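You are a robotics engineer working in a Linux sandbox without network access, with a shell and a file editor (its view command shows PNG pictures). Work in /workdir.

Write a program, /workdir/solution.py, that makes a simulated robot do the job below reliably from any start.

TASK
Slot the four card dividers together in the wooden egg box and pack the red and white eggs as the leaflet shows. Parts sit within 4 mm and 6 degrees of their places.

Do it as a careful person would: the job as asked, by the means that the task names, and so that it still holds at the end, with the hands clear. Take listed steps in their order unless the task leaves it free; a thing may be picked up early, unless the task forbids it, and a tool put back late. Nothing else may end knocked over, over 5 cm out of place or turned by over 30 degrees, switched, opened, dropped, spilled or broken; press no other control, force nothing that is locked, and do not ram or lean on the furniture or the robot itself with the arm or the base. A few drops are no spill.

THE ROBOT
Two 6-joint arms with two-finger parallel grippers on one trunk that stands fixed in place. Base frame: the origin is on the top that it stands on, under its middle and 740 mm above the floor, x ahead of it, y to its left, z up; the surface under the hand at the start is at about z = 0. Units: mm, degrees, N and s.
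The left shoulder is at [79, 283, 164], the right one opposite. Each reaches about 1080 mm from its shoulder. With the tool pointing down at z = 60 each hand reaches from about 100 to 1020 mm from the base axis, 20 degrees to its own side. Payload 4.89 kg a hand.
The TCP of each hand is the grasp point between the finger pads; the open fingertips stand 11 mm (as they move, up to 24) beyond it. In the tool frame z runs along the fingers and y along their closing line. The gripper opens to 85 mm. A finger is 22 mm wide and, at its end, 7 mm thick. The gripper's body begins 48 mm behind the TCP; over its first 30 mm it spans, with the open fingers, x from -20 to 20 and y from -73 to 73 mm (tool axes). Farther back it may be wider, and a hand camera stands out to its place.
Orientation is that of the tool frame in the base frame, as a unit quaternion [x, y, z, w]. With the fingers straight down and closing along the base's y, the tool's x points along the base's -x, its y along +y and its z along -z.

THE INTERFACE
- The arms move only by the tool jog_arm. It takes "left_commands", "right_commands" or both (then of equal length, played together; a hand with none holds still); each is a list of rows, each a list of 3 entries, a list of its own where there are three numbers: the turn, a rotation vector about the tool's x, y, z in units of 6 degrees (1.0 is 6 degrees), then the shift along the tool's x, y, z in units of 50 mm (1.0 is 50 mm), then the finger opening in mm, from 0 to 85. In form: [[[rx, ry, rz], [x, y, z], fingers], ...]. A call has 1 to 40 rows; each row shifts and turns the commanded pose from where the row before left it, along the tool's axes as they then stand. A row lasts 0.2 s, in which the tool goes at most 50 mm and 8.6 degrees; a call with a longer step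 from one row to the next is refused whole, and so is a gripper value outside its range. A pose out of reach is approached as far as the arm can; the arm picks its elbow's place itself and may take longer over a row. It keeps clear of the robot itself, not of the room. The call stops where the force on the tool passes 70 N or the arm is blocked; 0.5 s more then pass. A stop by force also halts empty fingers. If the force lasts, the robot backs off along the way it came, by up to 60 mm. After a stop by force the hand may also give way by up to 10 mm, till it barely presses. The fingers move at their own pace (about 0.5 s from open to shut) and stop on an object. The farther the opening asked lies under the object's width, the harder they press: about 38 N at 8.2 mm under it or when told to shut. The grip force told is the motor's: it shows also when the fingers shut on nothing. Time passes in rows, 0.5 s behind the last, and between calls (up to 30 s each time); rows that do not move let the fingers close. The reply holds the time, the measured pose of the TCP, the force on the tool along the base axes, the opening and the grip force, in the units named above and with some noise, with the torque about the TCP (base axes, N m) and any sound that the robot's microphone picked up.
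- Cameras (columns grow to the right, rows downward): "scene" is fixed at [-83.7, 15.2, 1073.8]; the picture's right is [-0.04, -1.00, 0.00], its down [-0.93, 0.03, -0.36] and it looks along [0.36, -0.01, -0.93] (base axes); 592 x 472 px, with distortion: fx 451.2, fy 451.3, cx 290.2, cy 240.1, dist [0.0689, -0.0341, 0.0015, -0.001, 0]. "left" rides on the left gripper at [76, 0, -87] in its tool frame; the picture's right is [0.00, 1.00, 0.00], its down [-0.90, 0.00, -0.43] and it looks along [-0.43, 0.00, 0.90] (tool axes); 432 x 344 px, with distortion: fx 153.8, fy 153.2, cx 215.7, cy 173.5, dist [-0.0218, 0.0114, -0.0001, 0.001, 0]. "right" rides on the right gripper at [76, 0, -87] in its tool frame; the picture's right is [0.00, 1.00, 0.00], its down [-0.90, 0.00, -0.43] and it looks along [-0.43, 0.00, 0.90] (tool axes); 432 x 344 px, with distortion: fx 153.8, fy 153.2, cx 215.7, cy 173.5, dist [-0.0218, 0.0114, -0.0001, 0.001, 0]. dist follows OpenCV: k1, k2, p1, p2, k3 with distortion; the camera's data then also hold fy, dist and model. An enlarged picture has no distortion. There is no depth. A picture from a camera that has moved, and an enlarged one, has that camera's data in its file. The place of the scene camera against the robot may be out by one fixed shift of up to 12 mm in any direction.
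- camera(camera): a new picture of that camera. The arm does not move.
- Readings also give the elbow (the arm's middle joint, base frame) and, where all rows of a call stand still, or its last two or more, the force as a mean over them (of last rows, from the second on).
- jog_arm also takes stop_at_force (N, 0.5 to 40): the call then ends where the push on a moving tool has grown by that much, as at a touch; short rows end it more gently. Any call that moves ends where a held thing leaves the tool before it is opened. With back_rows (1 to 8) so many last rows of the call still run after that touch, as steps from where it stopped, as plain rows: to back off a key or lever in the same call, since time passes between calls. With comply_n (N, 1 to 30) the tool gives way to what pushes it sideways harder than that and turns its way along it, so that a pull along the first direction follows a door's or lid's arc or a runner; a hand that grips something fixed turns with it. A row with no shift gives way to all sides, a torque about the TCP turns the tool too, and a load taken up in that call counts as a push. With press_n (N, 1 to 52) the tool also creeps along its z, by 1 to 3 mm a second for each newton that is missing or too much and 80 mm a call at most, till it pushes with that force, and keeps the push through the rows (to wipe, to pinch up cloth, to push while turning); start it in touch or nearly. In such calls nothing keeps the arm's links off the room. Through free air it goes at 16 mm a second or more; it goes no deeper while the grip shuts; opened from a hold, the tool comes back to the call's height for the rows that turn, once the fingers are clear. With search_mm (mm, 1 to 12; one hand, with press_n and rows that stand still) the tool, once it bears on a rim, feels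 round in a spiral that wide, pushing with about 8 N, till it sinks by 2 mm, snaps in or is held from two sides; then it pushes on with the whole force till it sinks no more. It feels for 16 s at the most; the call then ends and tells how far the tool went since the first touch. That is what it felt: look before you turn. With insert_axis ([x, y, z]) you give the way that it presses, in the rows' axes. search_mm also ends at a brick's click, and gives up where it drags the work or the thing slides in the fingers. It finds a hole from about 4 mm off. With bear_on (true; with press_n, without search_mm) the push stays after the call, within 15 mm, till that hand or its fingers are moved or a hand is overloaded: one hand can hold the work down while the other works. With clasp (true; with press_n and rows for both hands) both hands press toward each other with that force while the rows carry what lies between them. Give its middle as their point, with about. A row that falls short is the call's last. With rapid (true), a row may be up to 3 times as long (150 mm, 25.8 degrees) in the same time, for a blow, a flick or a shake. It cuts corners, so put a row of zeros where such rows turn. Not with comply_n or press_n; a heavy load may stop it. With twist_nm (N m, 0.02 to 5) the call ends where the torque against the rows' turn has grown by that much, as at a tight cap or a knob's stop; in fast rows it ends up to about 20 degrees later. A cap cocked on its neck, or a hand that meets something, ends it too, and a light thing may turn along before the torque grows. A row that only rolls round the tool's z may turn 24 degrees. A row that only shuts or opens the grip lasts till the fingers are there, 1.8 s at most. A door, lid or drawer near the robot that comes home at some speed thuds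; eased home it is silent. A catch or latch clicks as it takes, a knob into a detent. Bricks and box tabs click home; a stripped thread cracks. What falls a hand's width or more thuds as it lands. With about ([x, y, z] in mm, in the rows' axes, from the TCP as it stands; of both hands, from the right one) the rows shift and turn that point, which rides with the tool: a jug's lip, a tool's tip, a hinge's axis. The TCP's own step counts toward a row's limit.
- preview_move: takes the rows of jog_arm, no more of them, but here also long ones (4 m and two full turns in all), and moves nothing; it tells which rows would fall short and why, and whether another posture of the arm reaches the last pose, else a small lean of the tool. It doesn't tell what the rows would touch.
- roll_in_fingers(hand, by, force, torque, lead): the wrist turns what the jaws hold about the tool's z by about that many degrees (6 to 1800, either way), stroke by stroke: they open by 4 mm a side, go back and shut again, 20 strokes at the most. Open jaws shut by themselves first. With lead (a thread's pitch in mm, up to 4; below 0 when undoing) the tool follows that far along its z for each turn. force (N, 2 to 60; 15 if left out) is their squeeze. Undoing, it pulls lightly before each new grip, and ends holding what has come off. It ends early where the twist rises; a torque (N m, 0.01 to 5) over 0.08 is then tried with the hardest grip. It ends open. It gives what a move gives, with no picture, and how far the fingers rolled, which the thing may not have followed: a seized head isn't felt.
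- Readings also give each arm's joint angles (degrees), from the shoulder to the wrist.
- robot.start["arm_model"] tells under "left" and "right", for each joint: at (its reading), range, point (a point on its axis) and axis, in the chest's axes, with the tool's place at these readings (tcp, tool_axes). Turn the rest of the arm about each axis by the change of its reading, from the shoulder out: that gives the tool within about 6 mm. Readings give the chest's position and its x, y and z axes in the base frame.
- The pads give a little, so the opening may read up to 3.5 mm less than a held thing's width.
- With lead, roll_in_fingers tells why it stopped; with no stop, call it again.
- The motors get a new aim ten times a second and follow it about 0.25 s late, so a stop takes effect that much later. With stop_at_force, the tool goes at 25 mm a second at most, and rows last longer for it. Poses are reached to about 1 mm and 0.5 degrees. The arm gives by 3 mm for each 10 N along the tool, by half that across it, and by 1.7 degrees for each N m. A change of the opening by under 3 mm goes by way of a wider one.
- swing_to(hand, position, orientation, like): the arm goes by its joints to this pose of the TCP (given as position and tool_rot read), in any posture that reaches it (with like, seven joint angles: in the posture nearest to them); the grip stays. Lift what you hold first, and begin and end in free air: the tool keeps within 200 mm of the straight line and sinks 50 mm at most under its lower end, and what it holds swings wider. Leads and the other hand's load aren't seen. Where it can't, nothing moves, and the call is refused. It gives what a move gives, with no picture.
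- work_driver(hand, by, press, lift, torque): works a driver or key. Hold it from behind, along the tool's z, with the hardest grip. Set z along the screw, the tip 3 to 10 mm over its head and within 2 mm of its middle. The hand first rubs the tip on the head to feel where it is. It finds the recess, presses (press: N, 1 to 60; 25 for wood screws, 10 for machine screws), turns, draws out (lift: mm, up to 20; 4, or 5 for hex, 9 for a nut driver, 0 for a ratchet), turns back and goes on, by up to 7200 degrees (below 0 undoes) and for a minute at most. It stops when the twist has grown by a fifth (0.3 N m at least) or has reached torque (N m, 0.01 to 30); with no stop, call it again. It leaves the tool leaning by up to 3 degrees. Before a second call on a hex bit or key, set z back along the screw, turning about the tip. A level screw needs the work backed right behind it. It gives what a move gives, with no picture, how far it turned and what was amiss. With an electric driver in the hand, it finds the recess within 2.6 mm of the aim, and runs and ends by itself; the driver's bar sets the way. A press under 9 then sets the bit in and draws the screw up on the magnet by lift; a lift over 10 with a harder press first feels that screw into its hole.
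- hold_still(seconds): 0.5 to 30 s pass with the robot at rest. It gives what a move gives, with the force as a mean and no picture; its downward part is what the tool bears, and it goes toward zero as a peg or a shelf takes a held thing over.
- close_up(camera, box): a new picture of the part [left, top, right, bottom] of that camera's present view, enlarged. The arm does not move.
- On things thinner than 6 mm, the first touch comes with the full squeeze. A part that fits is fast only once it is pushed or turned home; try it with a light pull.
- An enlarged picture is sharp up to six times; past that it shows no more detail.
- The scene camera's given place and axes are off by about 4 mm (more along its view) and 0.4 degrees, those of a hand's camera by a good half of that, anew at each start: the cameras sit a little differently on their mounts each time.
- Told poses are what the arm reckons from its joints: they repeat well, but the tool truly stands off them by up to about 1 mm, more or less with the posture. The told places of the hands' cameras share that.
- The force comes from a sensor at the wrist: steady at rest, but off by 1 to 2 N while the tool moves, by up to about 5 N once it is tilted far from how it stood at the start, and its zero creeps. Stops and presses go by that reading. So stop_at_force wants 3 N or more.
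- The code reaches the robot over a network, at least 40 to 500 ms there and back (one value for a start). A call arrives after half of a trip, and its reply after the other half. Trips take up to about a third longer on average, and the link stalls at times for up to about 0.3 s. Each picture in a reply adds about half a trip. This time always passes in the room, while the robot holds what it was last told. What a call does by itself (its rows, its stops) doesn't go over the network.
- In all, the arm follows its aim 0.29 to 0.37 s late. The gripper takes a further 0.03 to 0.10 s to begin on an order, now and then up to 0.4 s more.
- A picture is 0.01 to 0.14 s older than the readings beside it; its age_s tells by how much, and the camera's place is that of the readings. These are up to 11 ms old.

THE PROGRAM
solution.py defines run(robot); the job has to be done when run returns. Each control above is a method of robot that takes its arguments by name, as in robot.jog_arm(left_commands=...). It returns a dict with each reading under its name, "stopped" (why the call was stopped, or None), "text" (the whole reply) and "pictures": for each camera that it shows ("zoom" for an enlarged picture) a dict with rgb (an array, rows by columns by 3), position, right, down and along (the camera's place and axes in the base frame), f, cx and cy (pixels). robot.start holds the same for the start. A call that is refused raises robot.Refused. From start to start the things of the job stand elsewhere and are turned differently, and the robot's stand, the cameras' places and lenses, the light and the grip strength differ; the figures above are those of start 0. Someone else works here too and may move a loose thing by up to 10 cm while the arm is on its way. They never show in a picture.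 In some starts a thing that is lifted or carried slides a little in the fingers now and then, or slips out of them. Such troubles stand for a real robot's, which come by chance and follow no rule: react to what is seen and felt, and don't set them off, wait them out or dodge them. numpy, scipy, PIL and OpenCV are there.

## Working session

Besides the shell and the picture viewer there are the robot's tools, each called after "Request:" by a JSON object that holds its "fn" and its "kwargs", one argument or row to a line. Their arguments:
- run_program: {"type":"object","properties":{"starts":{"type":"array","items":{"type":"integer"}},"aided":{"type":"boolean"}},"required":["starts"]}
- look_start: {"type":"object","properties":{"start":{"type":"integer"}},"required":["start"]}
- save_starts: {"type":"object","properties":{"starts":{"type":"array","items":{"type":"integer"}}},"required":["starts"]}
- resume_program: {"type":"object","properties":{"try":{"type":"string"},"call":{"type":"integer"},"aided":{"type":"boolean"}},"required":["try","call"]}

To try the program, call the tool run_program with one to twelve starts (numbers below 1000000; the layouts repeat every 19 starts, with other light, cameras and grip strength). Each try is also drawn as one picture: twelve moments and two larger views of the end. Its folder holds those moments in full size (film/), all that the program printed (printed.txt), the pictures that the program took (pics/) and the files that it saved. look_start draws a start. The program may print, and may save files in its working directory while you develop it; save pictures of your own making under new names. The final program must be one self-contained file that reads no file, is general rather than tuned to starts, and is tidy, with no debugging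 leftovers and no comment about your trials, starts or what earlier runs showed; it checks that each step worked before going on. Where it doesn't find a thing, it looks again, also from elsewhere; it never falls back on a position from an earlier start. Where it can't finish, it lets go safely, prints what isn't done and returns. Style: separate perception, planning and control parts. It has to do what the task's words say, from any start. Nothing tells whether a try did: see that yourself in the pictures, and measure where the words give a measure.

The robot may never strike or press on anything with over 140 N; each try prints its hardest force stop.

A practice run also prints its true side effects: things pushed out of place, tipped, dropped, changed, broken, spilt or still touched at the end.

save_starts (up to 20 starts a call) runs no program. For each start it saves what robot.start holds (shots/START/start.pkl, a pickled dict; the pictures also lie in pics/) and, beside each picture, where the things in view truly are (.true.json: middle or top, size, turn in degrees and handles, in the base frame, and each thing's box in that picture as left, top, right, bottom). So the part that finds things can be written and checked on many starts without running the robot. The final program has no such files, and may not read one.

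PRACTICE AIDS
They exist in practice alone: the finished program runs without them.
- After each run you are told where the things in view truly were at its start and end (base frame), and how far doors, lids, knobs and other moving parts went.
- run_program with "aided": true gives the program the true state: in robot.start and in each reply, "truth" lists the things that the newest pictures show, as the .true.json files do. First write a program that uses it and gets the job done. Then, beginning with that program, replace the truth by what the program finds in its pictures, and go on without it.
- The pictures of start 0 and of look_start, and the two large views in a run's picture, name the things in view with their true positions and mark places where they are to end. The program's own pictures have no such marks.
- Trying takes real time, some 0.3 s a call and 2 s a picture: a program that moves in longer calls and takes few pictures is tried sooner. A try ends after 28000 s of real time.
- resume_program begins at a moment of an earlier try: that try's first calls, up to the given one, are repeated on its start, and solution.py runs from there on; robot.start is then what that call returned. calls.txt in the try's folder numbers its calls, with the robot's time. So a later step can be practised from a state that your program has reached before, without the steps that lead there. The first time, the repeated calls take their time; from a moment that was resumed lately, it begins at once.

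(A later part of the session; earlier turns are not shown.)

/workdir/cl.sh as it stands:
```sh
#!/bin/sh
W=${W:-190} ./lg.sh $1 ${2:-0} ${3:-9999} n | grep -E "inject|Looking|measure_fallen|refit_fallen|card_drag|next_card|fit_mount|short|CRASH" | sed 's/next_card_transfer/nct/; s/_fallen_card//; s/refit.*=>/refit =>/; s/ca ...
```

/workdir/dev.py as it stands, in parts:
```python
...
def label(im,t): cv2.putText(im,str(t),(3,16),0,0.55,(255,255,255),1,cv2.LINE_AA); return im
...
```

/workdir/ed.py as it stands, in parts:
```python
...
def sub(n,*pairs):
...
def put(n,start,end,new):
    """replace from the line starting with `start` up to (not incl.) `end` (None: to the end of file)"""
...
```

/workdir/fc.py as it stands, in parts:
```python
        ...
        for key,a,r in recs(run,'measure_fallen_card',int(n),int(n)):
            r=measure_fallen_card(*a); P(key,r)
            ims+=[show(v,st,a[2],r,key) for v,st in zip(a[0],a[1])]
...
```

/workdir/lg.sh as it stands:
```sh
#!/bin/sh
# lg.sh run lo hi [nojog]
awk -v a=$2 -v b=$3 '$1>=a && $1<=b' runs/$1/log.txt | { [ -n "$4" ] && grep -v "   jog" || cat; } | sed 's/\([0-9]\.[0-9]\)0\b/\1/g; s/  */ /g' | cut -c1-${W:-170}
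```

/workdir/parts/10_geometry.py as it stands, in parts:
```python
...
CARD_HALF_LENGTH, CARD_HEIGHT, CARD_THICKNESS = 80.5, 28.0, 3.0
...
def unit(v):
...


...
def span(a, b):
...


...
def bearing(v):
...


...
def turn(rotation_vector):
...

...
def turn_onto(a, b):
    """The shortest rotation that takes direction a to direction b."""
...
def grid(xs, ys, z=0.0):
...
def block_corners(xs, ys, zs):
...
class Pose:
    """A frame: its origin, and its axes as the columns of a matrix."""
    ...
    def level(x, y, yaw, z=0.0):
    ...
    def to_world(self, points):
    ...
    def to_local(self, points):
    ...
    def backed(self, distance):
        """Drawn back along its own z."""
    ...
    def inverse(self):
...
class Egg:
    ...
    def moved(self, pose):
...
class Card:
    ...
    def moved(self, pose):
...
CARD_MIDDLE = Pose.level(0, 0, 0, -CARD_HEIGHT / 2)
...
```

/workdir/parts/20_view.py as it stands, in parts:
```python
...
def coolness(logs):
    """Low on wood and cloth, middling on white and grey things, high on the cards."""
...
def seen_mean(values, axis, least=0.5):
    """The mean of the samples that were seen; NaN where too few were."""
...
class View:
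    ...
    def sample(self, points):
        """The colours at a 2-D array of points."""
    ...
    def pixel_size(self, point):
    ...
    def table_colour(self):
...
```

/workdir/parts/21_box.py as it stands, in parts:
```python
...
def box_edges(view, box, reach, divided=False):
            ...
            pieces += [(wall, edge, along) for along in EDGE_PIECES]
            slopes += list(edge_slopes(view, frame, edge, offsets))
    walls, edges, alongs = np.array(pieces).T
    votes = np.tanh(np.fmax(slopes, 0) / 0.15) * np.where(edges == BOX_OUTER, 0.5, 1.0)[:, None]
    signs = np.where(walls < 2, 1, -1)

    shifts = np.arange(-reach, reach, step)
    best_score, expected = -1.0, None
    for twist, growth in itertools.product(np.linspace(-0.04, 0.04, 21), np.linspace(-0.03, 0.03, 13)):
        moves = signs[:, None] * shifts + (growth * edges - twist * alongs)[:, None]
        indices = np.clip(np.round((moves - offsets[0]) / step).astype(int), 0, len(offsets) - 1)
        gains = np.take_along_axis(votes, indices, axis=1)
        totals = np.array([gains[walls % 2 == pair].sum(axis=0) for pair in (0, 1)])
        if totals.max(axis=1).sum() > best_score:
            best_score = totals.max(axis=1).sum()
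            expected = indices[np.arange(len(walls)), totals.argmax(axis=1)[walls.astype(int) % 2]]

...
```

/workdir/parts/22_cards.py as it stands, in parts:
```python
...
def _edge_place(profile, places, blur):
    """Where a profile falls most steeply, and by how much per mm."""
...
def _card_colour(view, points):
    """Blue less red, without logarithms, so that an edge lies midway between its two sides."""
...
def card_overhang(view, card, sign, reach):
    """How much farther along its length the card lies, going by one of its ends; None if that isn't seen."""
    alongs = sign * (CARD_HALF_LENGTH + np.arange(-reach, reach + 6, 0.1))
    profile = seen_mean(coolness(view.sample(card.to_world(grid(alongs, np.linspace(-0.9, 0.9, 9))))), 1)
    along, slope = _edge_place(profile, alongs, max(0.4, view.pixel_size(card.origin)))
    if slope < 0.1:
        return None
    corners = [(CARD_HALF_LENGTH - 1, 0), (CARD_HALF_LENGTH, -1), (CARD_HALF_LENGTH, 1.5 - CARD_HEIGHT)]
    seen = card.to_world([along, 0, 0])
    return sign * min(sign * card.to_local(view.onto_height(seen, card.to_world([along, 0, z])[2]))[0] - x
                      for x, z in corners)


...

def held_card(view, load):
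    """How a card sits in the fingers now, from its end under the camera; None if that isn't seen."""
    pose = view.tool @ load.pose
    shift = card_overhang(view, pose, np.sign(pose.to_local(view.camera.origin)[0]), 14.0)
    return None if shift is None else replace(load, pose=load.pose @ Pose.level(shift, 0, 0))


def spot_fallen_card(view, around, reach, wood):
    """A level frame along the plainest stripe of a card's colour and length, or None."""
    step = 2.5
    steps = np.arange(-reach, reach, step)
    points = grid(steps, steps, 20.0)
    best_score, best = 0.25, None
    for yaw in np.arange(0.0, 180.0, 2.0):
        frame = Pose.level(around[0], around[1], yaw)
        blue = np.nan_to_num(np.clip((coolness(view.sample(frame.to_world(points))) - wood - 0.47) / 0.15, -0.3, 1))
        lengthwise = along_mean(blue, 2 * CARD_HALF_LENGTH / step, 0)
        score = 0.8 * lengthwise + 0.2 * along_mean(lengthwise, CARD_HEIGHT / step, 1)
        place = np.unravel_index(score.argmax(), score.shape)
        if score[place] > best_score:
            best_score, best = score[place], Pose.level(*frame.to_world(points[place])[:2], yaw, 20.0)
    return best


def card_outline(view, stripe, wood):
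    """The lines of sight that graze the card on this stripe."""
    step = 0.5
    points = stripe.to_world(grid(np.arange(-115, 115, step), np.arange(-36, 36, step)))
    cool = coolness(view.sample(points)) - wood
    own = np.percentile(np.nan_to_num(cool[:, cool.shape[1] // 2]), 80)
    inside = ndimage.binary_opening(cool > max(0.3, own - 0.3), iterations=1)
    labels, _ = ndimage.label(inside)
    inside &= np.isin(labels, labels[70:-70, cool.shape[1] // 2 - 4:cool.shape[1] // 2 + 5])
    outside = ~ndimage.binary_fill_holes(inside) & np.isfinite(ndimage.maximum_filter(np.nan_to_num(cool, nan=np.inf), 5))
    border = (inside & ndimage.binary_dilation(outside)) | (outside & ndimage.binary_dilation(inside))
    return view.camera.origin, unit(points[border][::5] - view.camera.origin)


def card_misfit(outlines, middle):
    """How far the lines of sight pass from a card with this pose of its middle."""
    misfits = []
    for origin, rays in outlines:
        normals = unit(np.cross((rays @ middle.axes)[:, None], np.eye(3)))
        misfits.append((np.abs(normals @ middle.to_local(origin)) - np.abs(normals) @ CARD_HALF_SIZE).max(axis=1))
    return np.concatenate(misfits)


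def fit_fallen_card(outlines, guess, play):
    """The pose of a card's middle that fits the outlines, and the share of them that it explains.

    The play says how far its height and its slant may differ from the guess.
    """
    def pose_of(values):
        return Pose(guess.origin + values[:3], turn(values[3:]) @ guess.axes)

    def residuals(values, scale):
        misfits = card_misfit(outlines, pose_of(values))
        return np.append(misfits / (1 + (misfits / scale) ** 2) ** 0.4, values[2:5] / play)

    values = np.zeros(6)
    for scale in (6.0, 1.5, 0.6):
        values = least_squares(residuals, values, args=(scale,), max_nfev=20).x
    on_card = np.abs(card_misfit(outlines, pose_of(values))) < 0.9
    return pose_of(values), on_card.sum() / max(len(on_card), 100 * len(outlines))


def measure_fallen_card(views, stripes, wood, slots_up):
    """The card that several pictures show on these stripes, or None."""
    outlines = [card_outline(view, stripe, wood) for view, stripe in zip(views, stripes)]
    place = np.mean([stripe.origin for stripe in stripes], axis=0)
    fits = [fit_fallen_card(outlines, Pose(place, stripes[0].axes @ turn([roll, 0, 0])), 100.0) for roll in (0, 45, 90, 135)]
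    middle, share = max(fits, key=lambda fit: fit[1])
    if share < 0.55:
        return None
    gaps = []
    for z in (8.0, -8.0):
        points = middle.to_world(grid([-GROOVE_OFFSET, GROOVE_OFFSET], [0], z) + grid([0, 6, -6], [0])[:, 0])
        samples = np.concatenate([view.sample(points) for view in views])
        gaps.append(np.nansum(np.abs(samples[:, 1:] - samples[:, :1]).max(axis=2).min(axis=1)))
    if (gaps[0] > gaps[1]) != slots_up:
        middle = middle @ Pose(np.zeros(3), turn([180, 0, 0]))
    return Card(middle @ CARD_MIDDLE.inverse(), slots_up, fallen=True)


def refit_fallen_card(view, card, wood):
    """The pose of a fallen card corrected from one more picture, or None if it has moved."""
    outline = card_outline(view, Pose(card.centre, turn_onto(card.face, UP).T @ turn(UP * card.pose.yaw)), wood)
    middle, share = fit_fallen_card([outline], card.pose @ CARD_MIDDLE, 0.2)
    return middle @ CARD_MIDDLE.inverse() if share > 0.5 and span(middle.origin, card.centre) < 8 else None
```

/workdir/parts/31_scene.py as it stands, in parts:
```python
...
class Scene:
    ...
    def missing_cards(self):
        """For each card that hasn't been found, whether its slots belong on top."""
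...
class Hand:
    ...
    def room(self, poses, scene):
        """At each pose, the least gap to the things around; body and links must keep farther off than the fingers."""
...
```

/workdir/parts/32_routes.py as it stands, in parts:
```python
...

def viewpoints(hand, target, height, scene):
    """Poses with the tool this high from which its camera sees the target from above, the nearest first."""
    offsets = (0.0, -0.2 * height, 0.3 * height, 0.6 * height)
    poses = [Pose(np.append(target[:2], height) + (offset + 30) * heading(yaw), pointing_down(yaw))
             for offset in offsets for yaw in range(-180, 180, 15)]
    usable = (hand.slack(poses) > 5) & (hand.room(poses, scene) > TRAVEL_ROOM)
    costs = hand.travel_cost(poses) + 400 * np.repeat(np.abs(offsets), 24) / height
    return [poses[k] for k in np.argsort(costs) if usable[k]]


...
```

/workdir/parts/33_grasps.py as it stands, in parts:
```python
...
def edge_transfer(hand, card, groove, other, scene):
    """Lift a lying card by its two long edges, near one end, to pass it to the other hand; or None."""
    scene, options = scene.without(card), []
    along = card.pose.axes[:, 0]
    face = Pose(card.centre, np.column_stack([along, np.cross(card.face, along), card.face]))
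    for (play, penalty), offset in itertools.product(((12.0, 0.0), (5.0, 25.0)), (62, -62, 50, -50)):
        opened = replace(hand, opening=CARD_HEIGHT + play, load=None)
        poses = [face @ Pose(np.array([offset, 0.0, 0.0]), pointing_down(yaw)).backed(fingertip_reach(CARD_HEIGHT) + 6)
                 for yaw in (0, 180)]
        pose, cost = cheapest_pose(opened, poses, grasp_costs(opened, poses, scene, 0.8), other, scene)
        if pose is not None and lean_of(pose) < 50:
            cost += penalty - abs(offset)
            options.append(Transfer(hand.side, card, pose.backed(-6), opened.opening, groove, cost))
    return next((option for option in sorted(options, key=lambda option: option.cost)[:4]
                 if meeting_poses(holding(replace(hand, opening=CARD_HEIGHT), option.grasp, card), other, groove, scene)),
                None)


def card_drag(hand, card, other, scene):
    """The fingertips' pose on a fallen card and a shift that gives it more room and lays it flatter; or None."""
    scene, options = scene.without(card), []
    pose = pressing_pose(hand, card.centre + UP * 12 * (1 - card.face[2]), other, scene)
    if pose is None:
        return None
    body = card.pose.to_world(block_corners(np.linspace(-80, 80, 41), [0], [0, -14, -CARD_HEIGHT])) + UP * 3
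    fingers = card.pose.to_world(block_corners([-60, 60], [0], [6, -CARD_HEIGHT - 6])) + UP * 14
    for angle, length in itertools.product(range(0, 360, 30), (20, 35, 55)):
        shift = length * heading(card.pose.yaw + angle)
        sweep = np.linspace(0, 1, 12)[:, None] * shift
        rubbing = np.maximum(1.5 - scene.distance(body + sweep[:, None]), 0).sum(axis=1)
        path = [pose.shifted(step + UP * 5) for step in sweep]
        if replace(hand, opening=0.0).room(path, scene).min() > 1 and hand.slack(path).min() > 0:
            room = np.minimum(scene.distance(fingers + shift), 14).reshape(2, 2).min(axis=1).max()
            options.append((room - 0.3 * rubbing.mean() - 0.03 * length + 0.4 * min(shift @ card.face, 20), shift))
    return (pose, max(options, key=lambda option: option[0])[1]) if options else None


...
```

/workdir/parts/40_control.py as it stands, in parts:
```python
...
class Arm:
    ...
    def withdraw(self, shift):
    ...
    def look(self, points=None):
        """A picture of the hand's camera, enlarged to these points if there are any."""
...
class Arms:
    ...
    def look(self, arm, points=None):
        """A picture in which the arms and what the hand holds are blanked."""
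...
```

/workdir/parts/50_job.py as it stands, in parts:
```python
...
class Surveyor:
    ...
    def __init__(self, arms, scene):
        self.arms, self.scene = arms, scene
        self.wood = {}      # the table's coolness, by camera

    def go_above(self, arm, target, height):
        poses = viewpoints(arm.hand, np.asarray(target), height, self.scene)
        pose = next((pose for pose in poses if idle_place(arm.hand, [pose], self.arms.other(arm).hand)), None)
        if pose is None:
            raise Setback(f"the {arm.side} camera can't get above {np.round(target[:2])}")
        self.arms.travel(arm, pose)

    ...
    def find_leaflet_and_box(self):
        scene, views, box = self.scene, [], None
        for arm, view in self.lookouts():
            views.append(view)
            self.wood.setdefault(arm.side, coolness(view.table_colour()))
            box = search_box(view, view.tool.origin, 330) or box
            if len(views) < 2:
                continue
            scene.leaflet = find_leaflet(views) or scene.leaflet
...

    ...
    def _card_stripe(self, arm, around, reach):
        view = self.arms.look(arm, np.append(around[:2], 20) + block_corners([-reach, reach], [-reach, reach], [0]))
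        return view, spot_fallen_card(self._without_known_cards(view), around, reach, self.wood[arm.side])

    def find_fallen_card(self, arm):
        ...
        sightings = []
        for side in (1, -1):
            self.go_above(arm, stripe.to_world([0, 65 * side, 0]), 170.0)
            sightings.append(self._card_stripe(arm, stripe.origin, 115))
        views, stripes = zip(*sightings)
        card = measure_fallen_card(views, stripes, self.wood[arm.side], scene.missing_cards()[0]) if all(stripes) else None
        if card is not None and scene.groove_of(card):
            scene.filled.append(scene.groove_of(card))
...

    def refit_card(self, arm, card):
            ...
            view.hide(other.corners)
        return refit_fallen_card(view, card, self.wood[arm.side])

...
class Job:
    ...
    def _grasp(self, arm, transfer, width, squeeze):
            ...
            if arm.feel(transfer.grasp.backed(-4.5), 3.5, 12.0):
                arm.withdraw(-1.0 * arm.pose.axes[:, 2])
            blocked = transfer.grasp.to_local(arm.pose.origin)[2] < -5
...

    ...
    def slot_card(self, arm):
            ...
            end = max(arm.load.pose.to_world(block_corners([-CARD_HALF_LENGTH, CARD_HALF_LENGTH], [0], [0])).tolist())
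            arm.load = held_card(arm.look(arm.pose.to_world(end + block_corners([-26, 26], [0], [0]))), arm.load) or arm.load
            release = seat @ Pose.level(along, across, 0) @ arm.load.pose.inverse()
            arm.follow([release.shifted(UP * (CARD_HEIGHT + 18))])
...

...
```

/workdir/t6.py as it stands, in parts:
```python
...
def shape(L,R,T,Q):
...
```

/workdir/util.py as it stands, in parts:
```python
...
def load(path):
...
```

```bash
cd /workdir && for s in 4 6; do ./cl.sh 013_start$s 80 | grep -E "measure|drag|short|Looking again: [^t]|Looking again: the [^l]"; done; cat > e.py <<'E'
from ed import *
sub(21,('np.linspace(-0.03, 0.03, 13)','np.linspace(-0.06, 0.06, 21)'))
sub(22,('''    along, slope = _edge_place(profile, alongs, max(0.4, view.pixel_size(card.origin)))
''','''    beyond = np.flatnonzero(profile < profile[:20].mean() - 0.2)
    if len(beyond):
        profile = profile[:beyond[0] + 30]
    along, slope = _edge_place(profile, alongs, max(0.4, view.pixel_size(card.origin)))
'''))
put(22,'def held_card','def spot_fallen','''def held_card(view, load):
    """How a card sits in the fingers now: flat between the pads, with its end where the camera sees it."""
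    normal = load.pose.axes[:, 1]
    held = Pose(load.pose.origin * [1, 0, 1], turn_onto(normal, normal * [0, 1, 0]) @ load.pose.axes)
    sign = np.sign(held.axes[0, 0])
    across = np.arange(-5, 5, 0.05)
    profile = seen_mean(_card_colour(view, (view.tool @ held).to_world(grid(sign * np.linspace(58, 70, 25), across))), 0)
    sides = [_edge_place(profile[::way], across[::way], 0.3)[0] for way in (1, -1)]
    if abs(sides[0] - sides[1] - CARD_THICKNESS) < 0.8:
        held = Pose.level(0, 0, bearing(held.to_world([sign * 64, np.mean(sides), 0]))) @ held
    return replace(load, pose=held @ Pose.level(card_overhang(view, view.tool @ held, sign, 14.0) or 0.0, 0, 0))


def cardness(logs, table):
    """Over 0.55 on the cards, whose shaded faces are less blue but darker than all else."""
    colours = np.exp(logs) - 7
    shade = np.clip(table[0] - logs[..., 0] - 0.8, 0, 0.6)
    return np.log(colours[..., 2] / colours[..., 0]) - coolness(table) + 0.45 * shade


''')
sub(22,('def spot_fallen_card(view, around, reach, wood)','def spot_fallen_card(view, around, reach, table)'),
('(coolness(view.sample(frame.to_world(points))) - wood - 0.47)','(cardness(view.sample(frame.to_world(points)), table) - 0.53)'),
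('def measure_fallen_card(views, stripes, wood, slots_up)','def measure_fallen_card(views, stripes, table, slots_up)'),('card_outline(view, stripe, wood) for','card_outline(view, stripe, table) for'))
put(22,'def card_outline','def card_misfit','''def card_outline(view, stripe, table):
    """The lines of sight that graze the card on this stripe, without its slots."""
    step = 0.5
    points = stripe.to_world(grid(np.arange(-120, 120, step), np.arange(-36, 36, step)))
    colour = ndimage.gaussian_filter(cardness(view.sample(points), table), (1.5, 0.5), truncate=2.0)
    labels, _ = ndimage.label(ndimage.binary_opening(colour > 0.52, np.ones((9, 2))))
    middle = labels.shape[1] // 2
    inside = (labels > 0) & np.isin(labels, labels[80:-80, middle - 4:middle + 5])
    hidden = ndimage.binary_dilation(np.isnan(colour), iterations=2)
    outside = ~ndimage.binary_closing(ndimage.binary_fill_holes(inside) | hidden, np.ones((19, 1)))
    border = (inside & ndimage.binary_dilation(outside)) | (outside & ndimage.binary_dilation(inside))
    return view.camera.origin, unit(points[border][::5] - view.camera.origin)


''')
sub(22,('''        return Pose(guess.origin + values[:3], turn(values[3:]) @ guess.axes)
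''','''        return Pose(guess.origin + values[:3], turn(values[3:6]) @ guess.axes)
'''),('''        misfits = card_misfit(outlines, pose_of(values))
        return np.append(misfits / (1 + (misfits / scale) ** 2) ** 0.4, values[2:5] / play)

    values = np.zeros(6)''','''        misfits = card_misfit(outlines, pose_of(values)) - values[6]
        return np.concatenate([misfits / (1 + (misfits / scale) ** 2) ** 0.4, values[2:5] / play, 6 * scale * values[6:]])

    values = np.zeros(7)'''),('np.abs(card_misfit(outlines, pose_of(values))) < 0.9','np.abs(card_misfit(outlines, pose_of(values)) - values[6]) < 0.8'),
('may differ from the guess.\n','may differ from the guess.\n    A last unknown takes up the blur, by which all outlines seem a little wider or narrower.\n'))
put(22,'def refit_fallen_card',None,'''def refit_fallen_card(view, card, table):
    """The pose of a fallen card corrected from one more picture, or None if it has moved."""
    along = card.pose.axes[:, 0]
    across = unit(np.cross(view.camera.origin - card.centre, along))
    outline = card_outline(view, Pose(card.centre, np.column_stack([along, across, np.cross(along, across)])), table)
    middle, share = fit_fallen_card([outline], card.pose @ CARD_MIDDLE, 0.2)
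    return middle @ CARD_MIDDLE.inverse() if share > 0.4 and span(middle.origin, card.centre) < 8 else None


''')
sub(50,('''        self.wood = {}      # the table's coolness, by camera''','''        self.table_colours = {}     # by camera'''),('self.wood.setdefault(arm.side, coolness(view.table_colour()))','self.table_colours.setdefault(arm.side, view.table_colour())'),
('around, reach, self.wood[arm.side])','around, reach, self.table_colours[arm.side])'),('card, self.wood[arm.side])','card, self.table_colours[arm.side])'),
('''        for side in (1, -1):
            self.go_above(arm, stripe.to_world([0, 65 * side, 0]), 170.0)
            sightings.append(self._card_stripe(arm, stripe.origin, 115))
        views, stripes = zip(*sightings)
        card = measure_fallen_card(views, stripes, self.wood[arm.side], scene.missing_cards()[0]) if all(stripes) else None
''','''        for aside in (85, -85, 0):
            self.go_above(arm, stripe.to_world([0, aside, 0]), 170.0, stripe.to_world([[-90, 0, 0], [90, 0, 0]]))
            view, seen = self._card_stripe(arm, stripe.origin, 115)
            if seen is not None:
                sightings.append((view, seen))
        if len(sightings) < 2:
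            return
        card = measure_fallen_card(*zip(*sightings), self.table_colours[arm.side], scene.missing_cards()[0])
'''),
('''    def go_above(self, arm, target, height):
        poses = viewpoints(arm.hand, np.asarray(target), height, self.scene)''','''    def go_above(self, arm, target, height, wanted=()):
        poses = viewpoints(arm.hand, np.asarray(target), height, wanted, self.scene)'''),
('''            arm.load = held_card(arm.look(arm.pose.to_world(end + block_corners([-26, 26], [0], [0]))), arm.load) or arm.load
''','''            arm.load = held_card(arm.look(arm.pose.to_world(end + block_corners([-28, 28], [0], [0]))), arm.load)
'''),('arm.withdraw(-1.0 * arm.pose.axes[:, 2])','arm.withdraw(-0.4 * arm.pose.axes[:, 2])'))
sub(32,('''def viewpoints(hand, target, height, scene):
    """Poses with the tool this high from which its camera sees the target from above, the nearest first."""''','''def viewpoints(hand, target, height, wanted, scene):
    """Poses with the tool this high and its camera over the target: first the near ones that show the wanted points."""'''),
('''    return [poses[k] for k in np.argsort(costs) if usable[k]]''','''    for point in wanted:
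        costs += [3 * max(-10 - pose.to_local(point)[0], 0) for pose in poses]
    return [poses[k] for k in np.argsort(costs) if usable[k]]'''))
sub(33,('''            cost += penalty - abs(offset)
''','''            cost += penalty - abs(offset) - 8 * min(opened.room([pose.backed(-10)], scene)[0], 1.0)
'''),('(20, 35, 55)','(25, 45, 65)'),('- 0.03 * length ','- 0.01 * length '))
E
python3 e.py; sed -i 's/r=measure_fallen_card(\*a);/a=list(a); a[2]=a[2] if np.ndim(a[2]) else next(recs(run,"spot_cards"))[1][0].table_colour(); r=measure_fallen_card(*a);/' fc.py; python3 fc.py 013_start1:181 013_start1:483 013_start8:98 013_start8:119 013_start8:448 013_start8:294
```

```text
 102 136.2 measure => U c[344.6 231.3 55.3] pitch-4 top4
 117 164.9 short 1.35
 154 213.2 measure => U c[250.3 299. 32.2] pitch0 top0
 169 242.5 short 1.62
 206 292.3 measure => D c[365.7 131.7 56.3] pitch0 top0
 221 317.6 short 0.18
 258 370.7 measure => D c[338.4 103.9 56.2] pitch0 top1
 261 375.2 Looking again: a card isn't where it was.
 284 401.3 measure => D c[338.2 103.9 56.2] pitch0 top1
 287 407.6 Looking again: a card isn't where it was.
 306 433.3 measure => D c[313.5 107.2 56.4] pitch0 top179
 306 433.3 card_drag => (<[313.5 107.2 92.8] y105.0>, [ 2.5 19.8 0. ])
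 339 476.0 measure => D c[339.9 120.2 44.8] pitch-0 top84
 369 535.1 short 0.86
 116 151.6 measure => U c[344.9 204.2 25.6] pitch-17 top75
 146 207.7 short -2.27
 195 275.9 measure => U c[308.5 77.4 62.4] pitch-0 top8
 210 300.8 short 6.06
 253 356.6 measure => D c[305.6 142.6 58.7] pitch-1 top3
 268 383.6 short 2.29
 312 440.1 measure => D c[333.3 111. 49.8] pitch0 top0
 315 444.6 Looking again: a card isn't where it was.
 346 478.6 measure => D c[328.4 111.2 59.9] pitch2 top3
 361 504.6 short 3.67
(013_1, 181) card<[294.8 300.1  18.4] y104.3 l89>U c[281.2 296.6  18.7] pitch0 top91
(013_1, 483) card<[252.1  49.1  74.7] y12.3 l175>D c[252.   47.9  60.7] pitch-2 top5
(013_8, 98) card<[305.8 278.9  59.5] y56.0 l168>U c[306.  276.1  45.8] pitch-9 top12
(013_8, 119) card<[305.5 278.7  59.8] y56.1 l168>U c[305.6 275.8  46.1] pitch-10 top12
(013_8, 448) card<[298.9 182.9  71.4] y84.5>D c[299.  183.   57.4] pitch0 top0
(013_8, 294) card<[284.8 134.8  43. ] y20.3 l88>U c[280.  147.9  43.4] pitch0 top92
```

View /workdir/tmp/a.png

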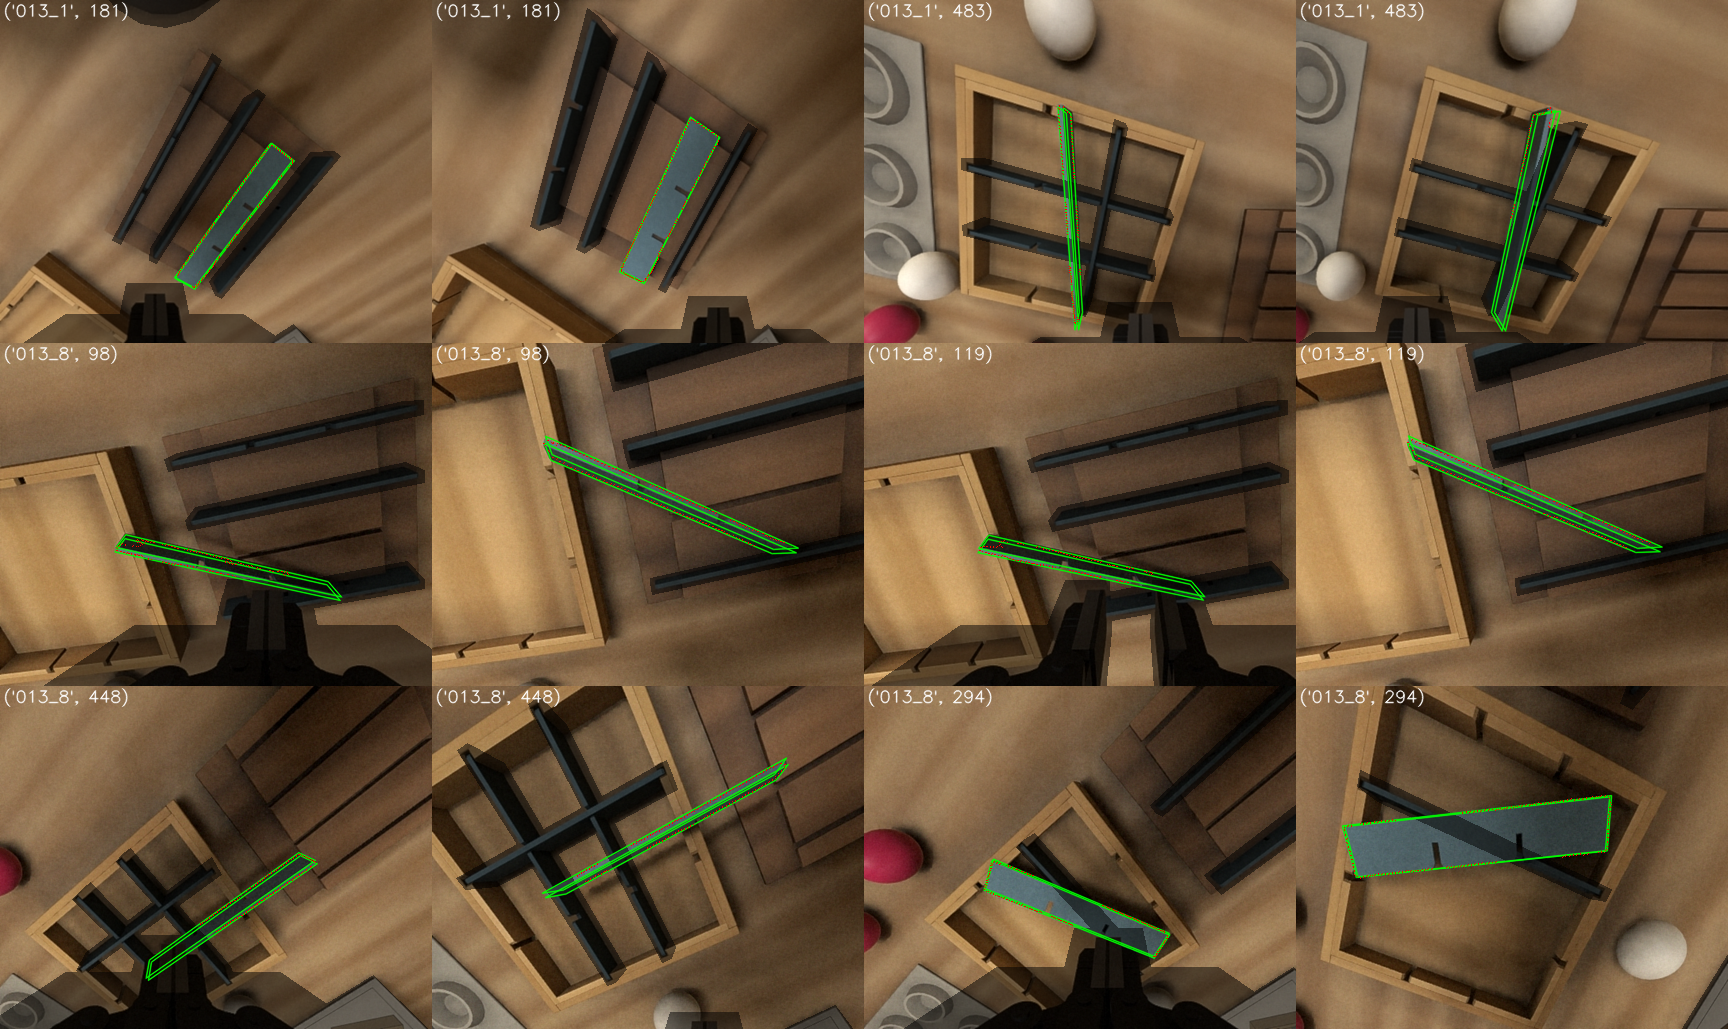

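```bash
cd /workdir && ls && cat build.sh && wc -l parts/*
```

```text
a1.py
a2.py
a3.py
base_explore.py
build.sh
cl.sh
debug.py
dev.py
e.py
ed.py
fc.py
lg.sh
mont.py
parts
pics
runs
shots
solution.py
start0
t1.py
t2.py
t3.py
t4.py
t5.py
t6.py
t_prev.py
tmp
util.py
#!/bin/sh
# ./build.sh -> final solution.py ; ./build.sh debug [extra.py] -> with the recorder
cd /workdir && cat parts/*.py > solution.py
[ "$1" = debug ] && cat debug.py $2 >> solution.py
python3 -c "import solution" && wc -l solution.py
   237 parts/10_geometry.py
   121 parts/20_view.py
   142 parts/21_box.py
   236 parts/22_cards.py
   191 parts/23_eggs.py
    93 parts/24_room.py
   128 parts/30_arm_model.py
   192 parts/31_scene.py
    94 parts/32_routes.py
   351 parts/33_grasps.py
   192 parts/40_control.py
   508 parts/50_job.py
  2485 total
```

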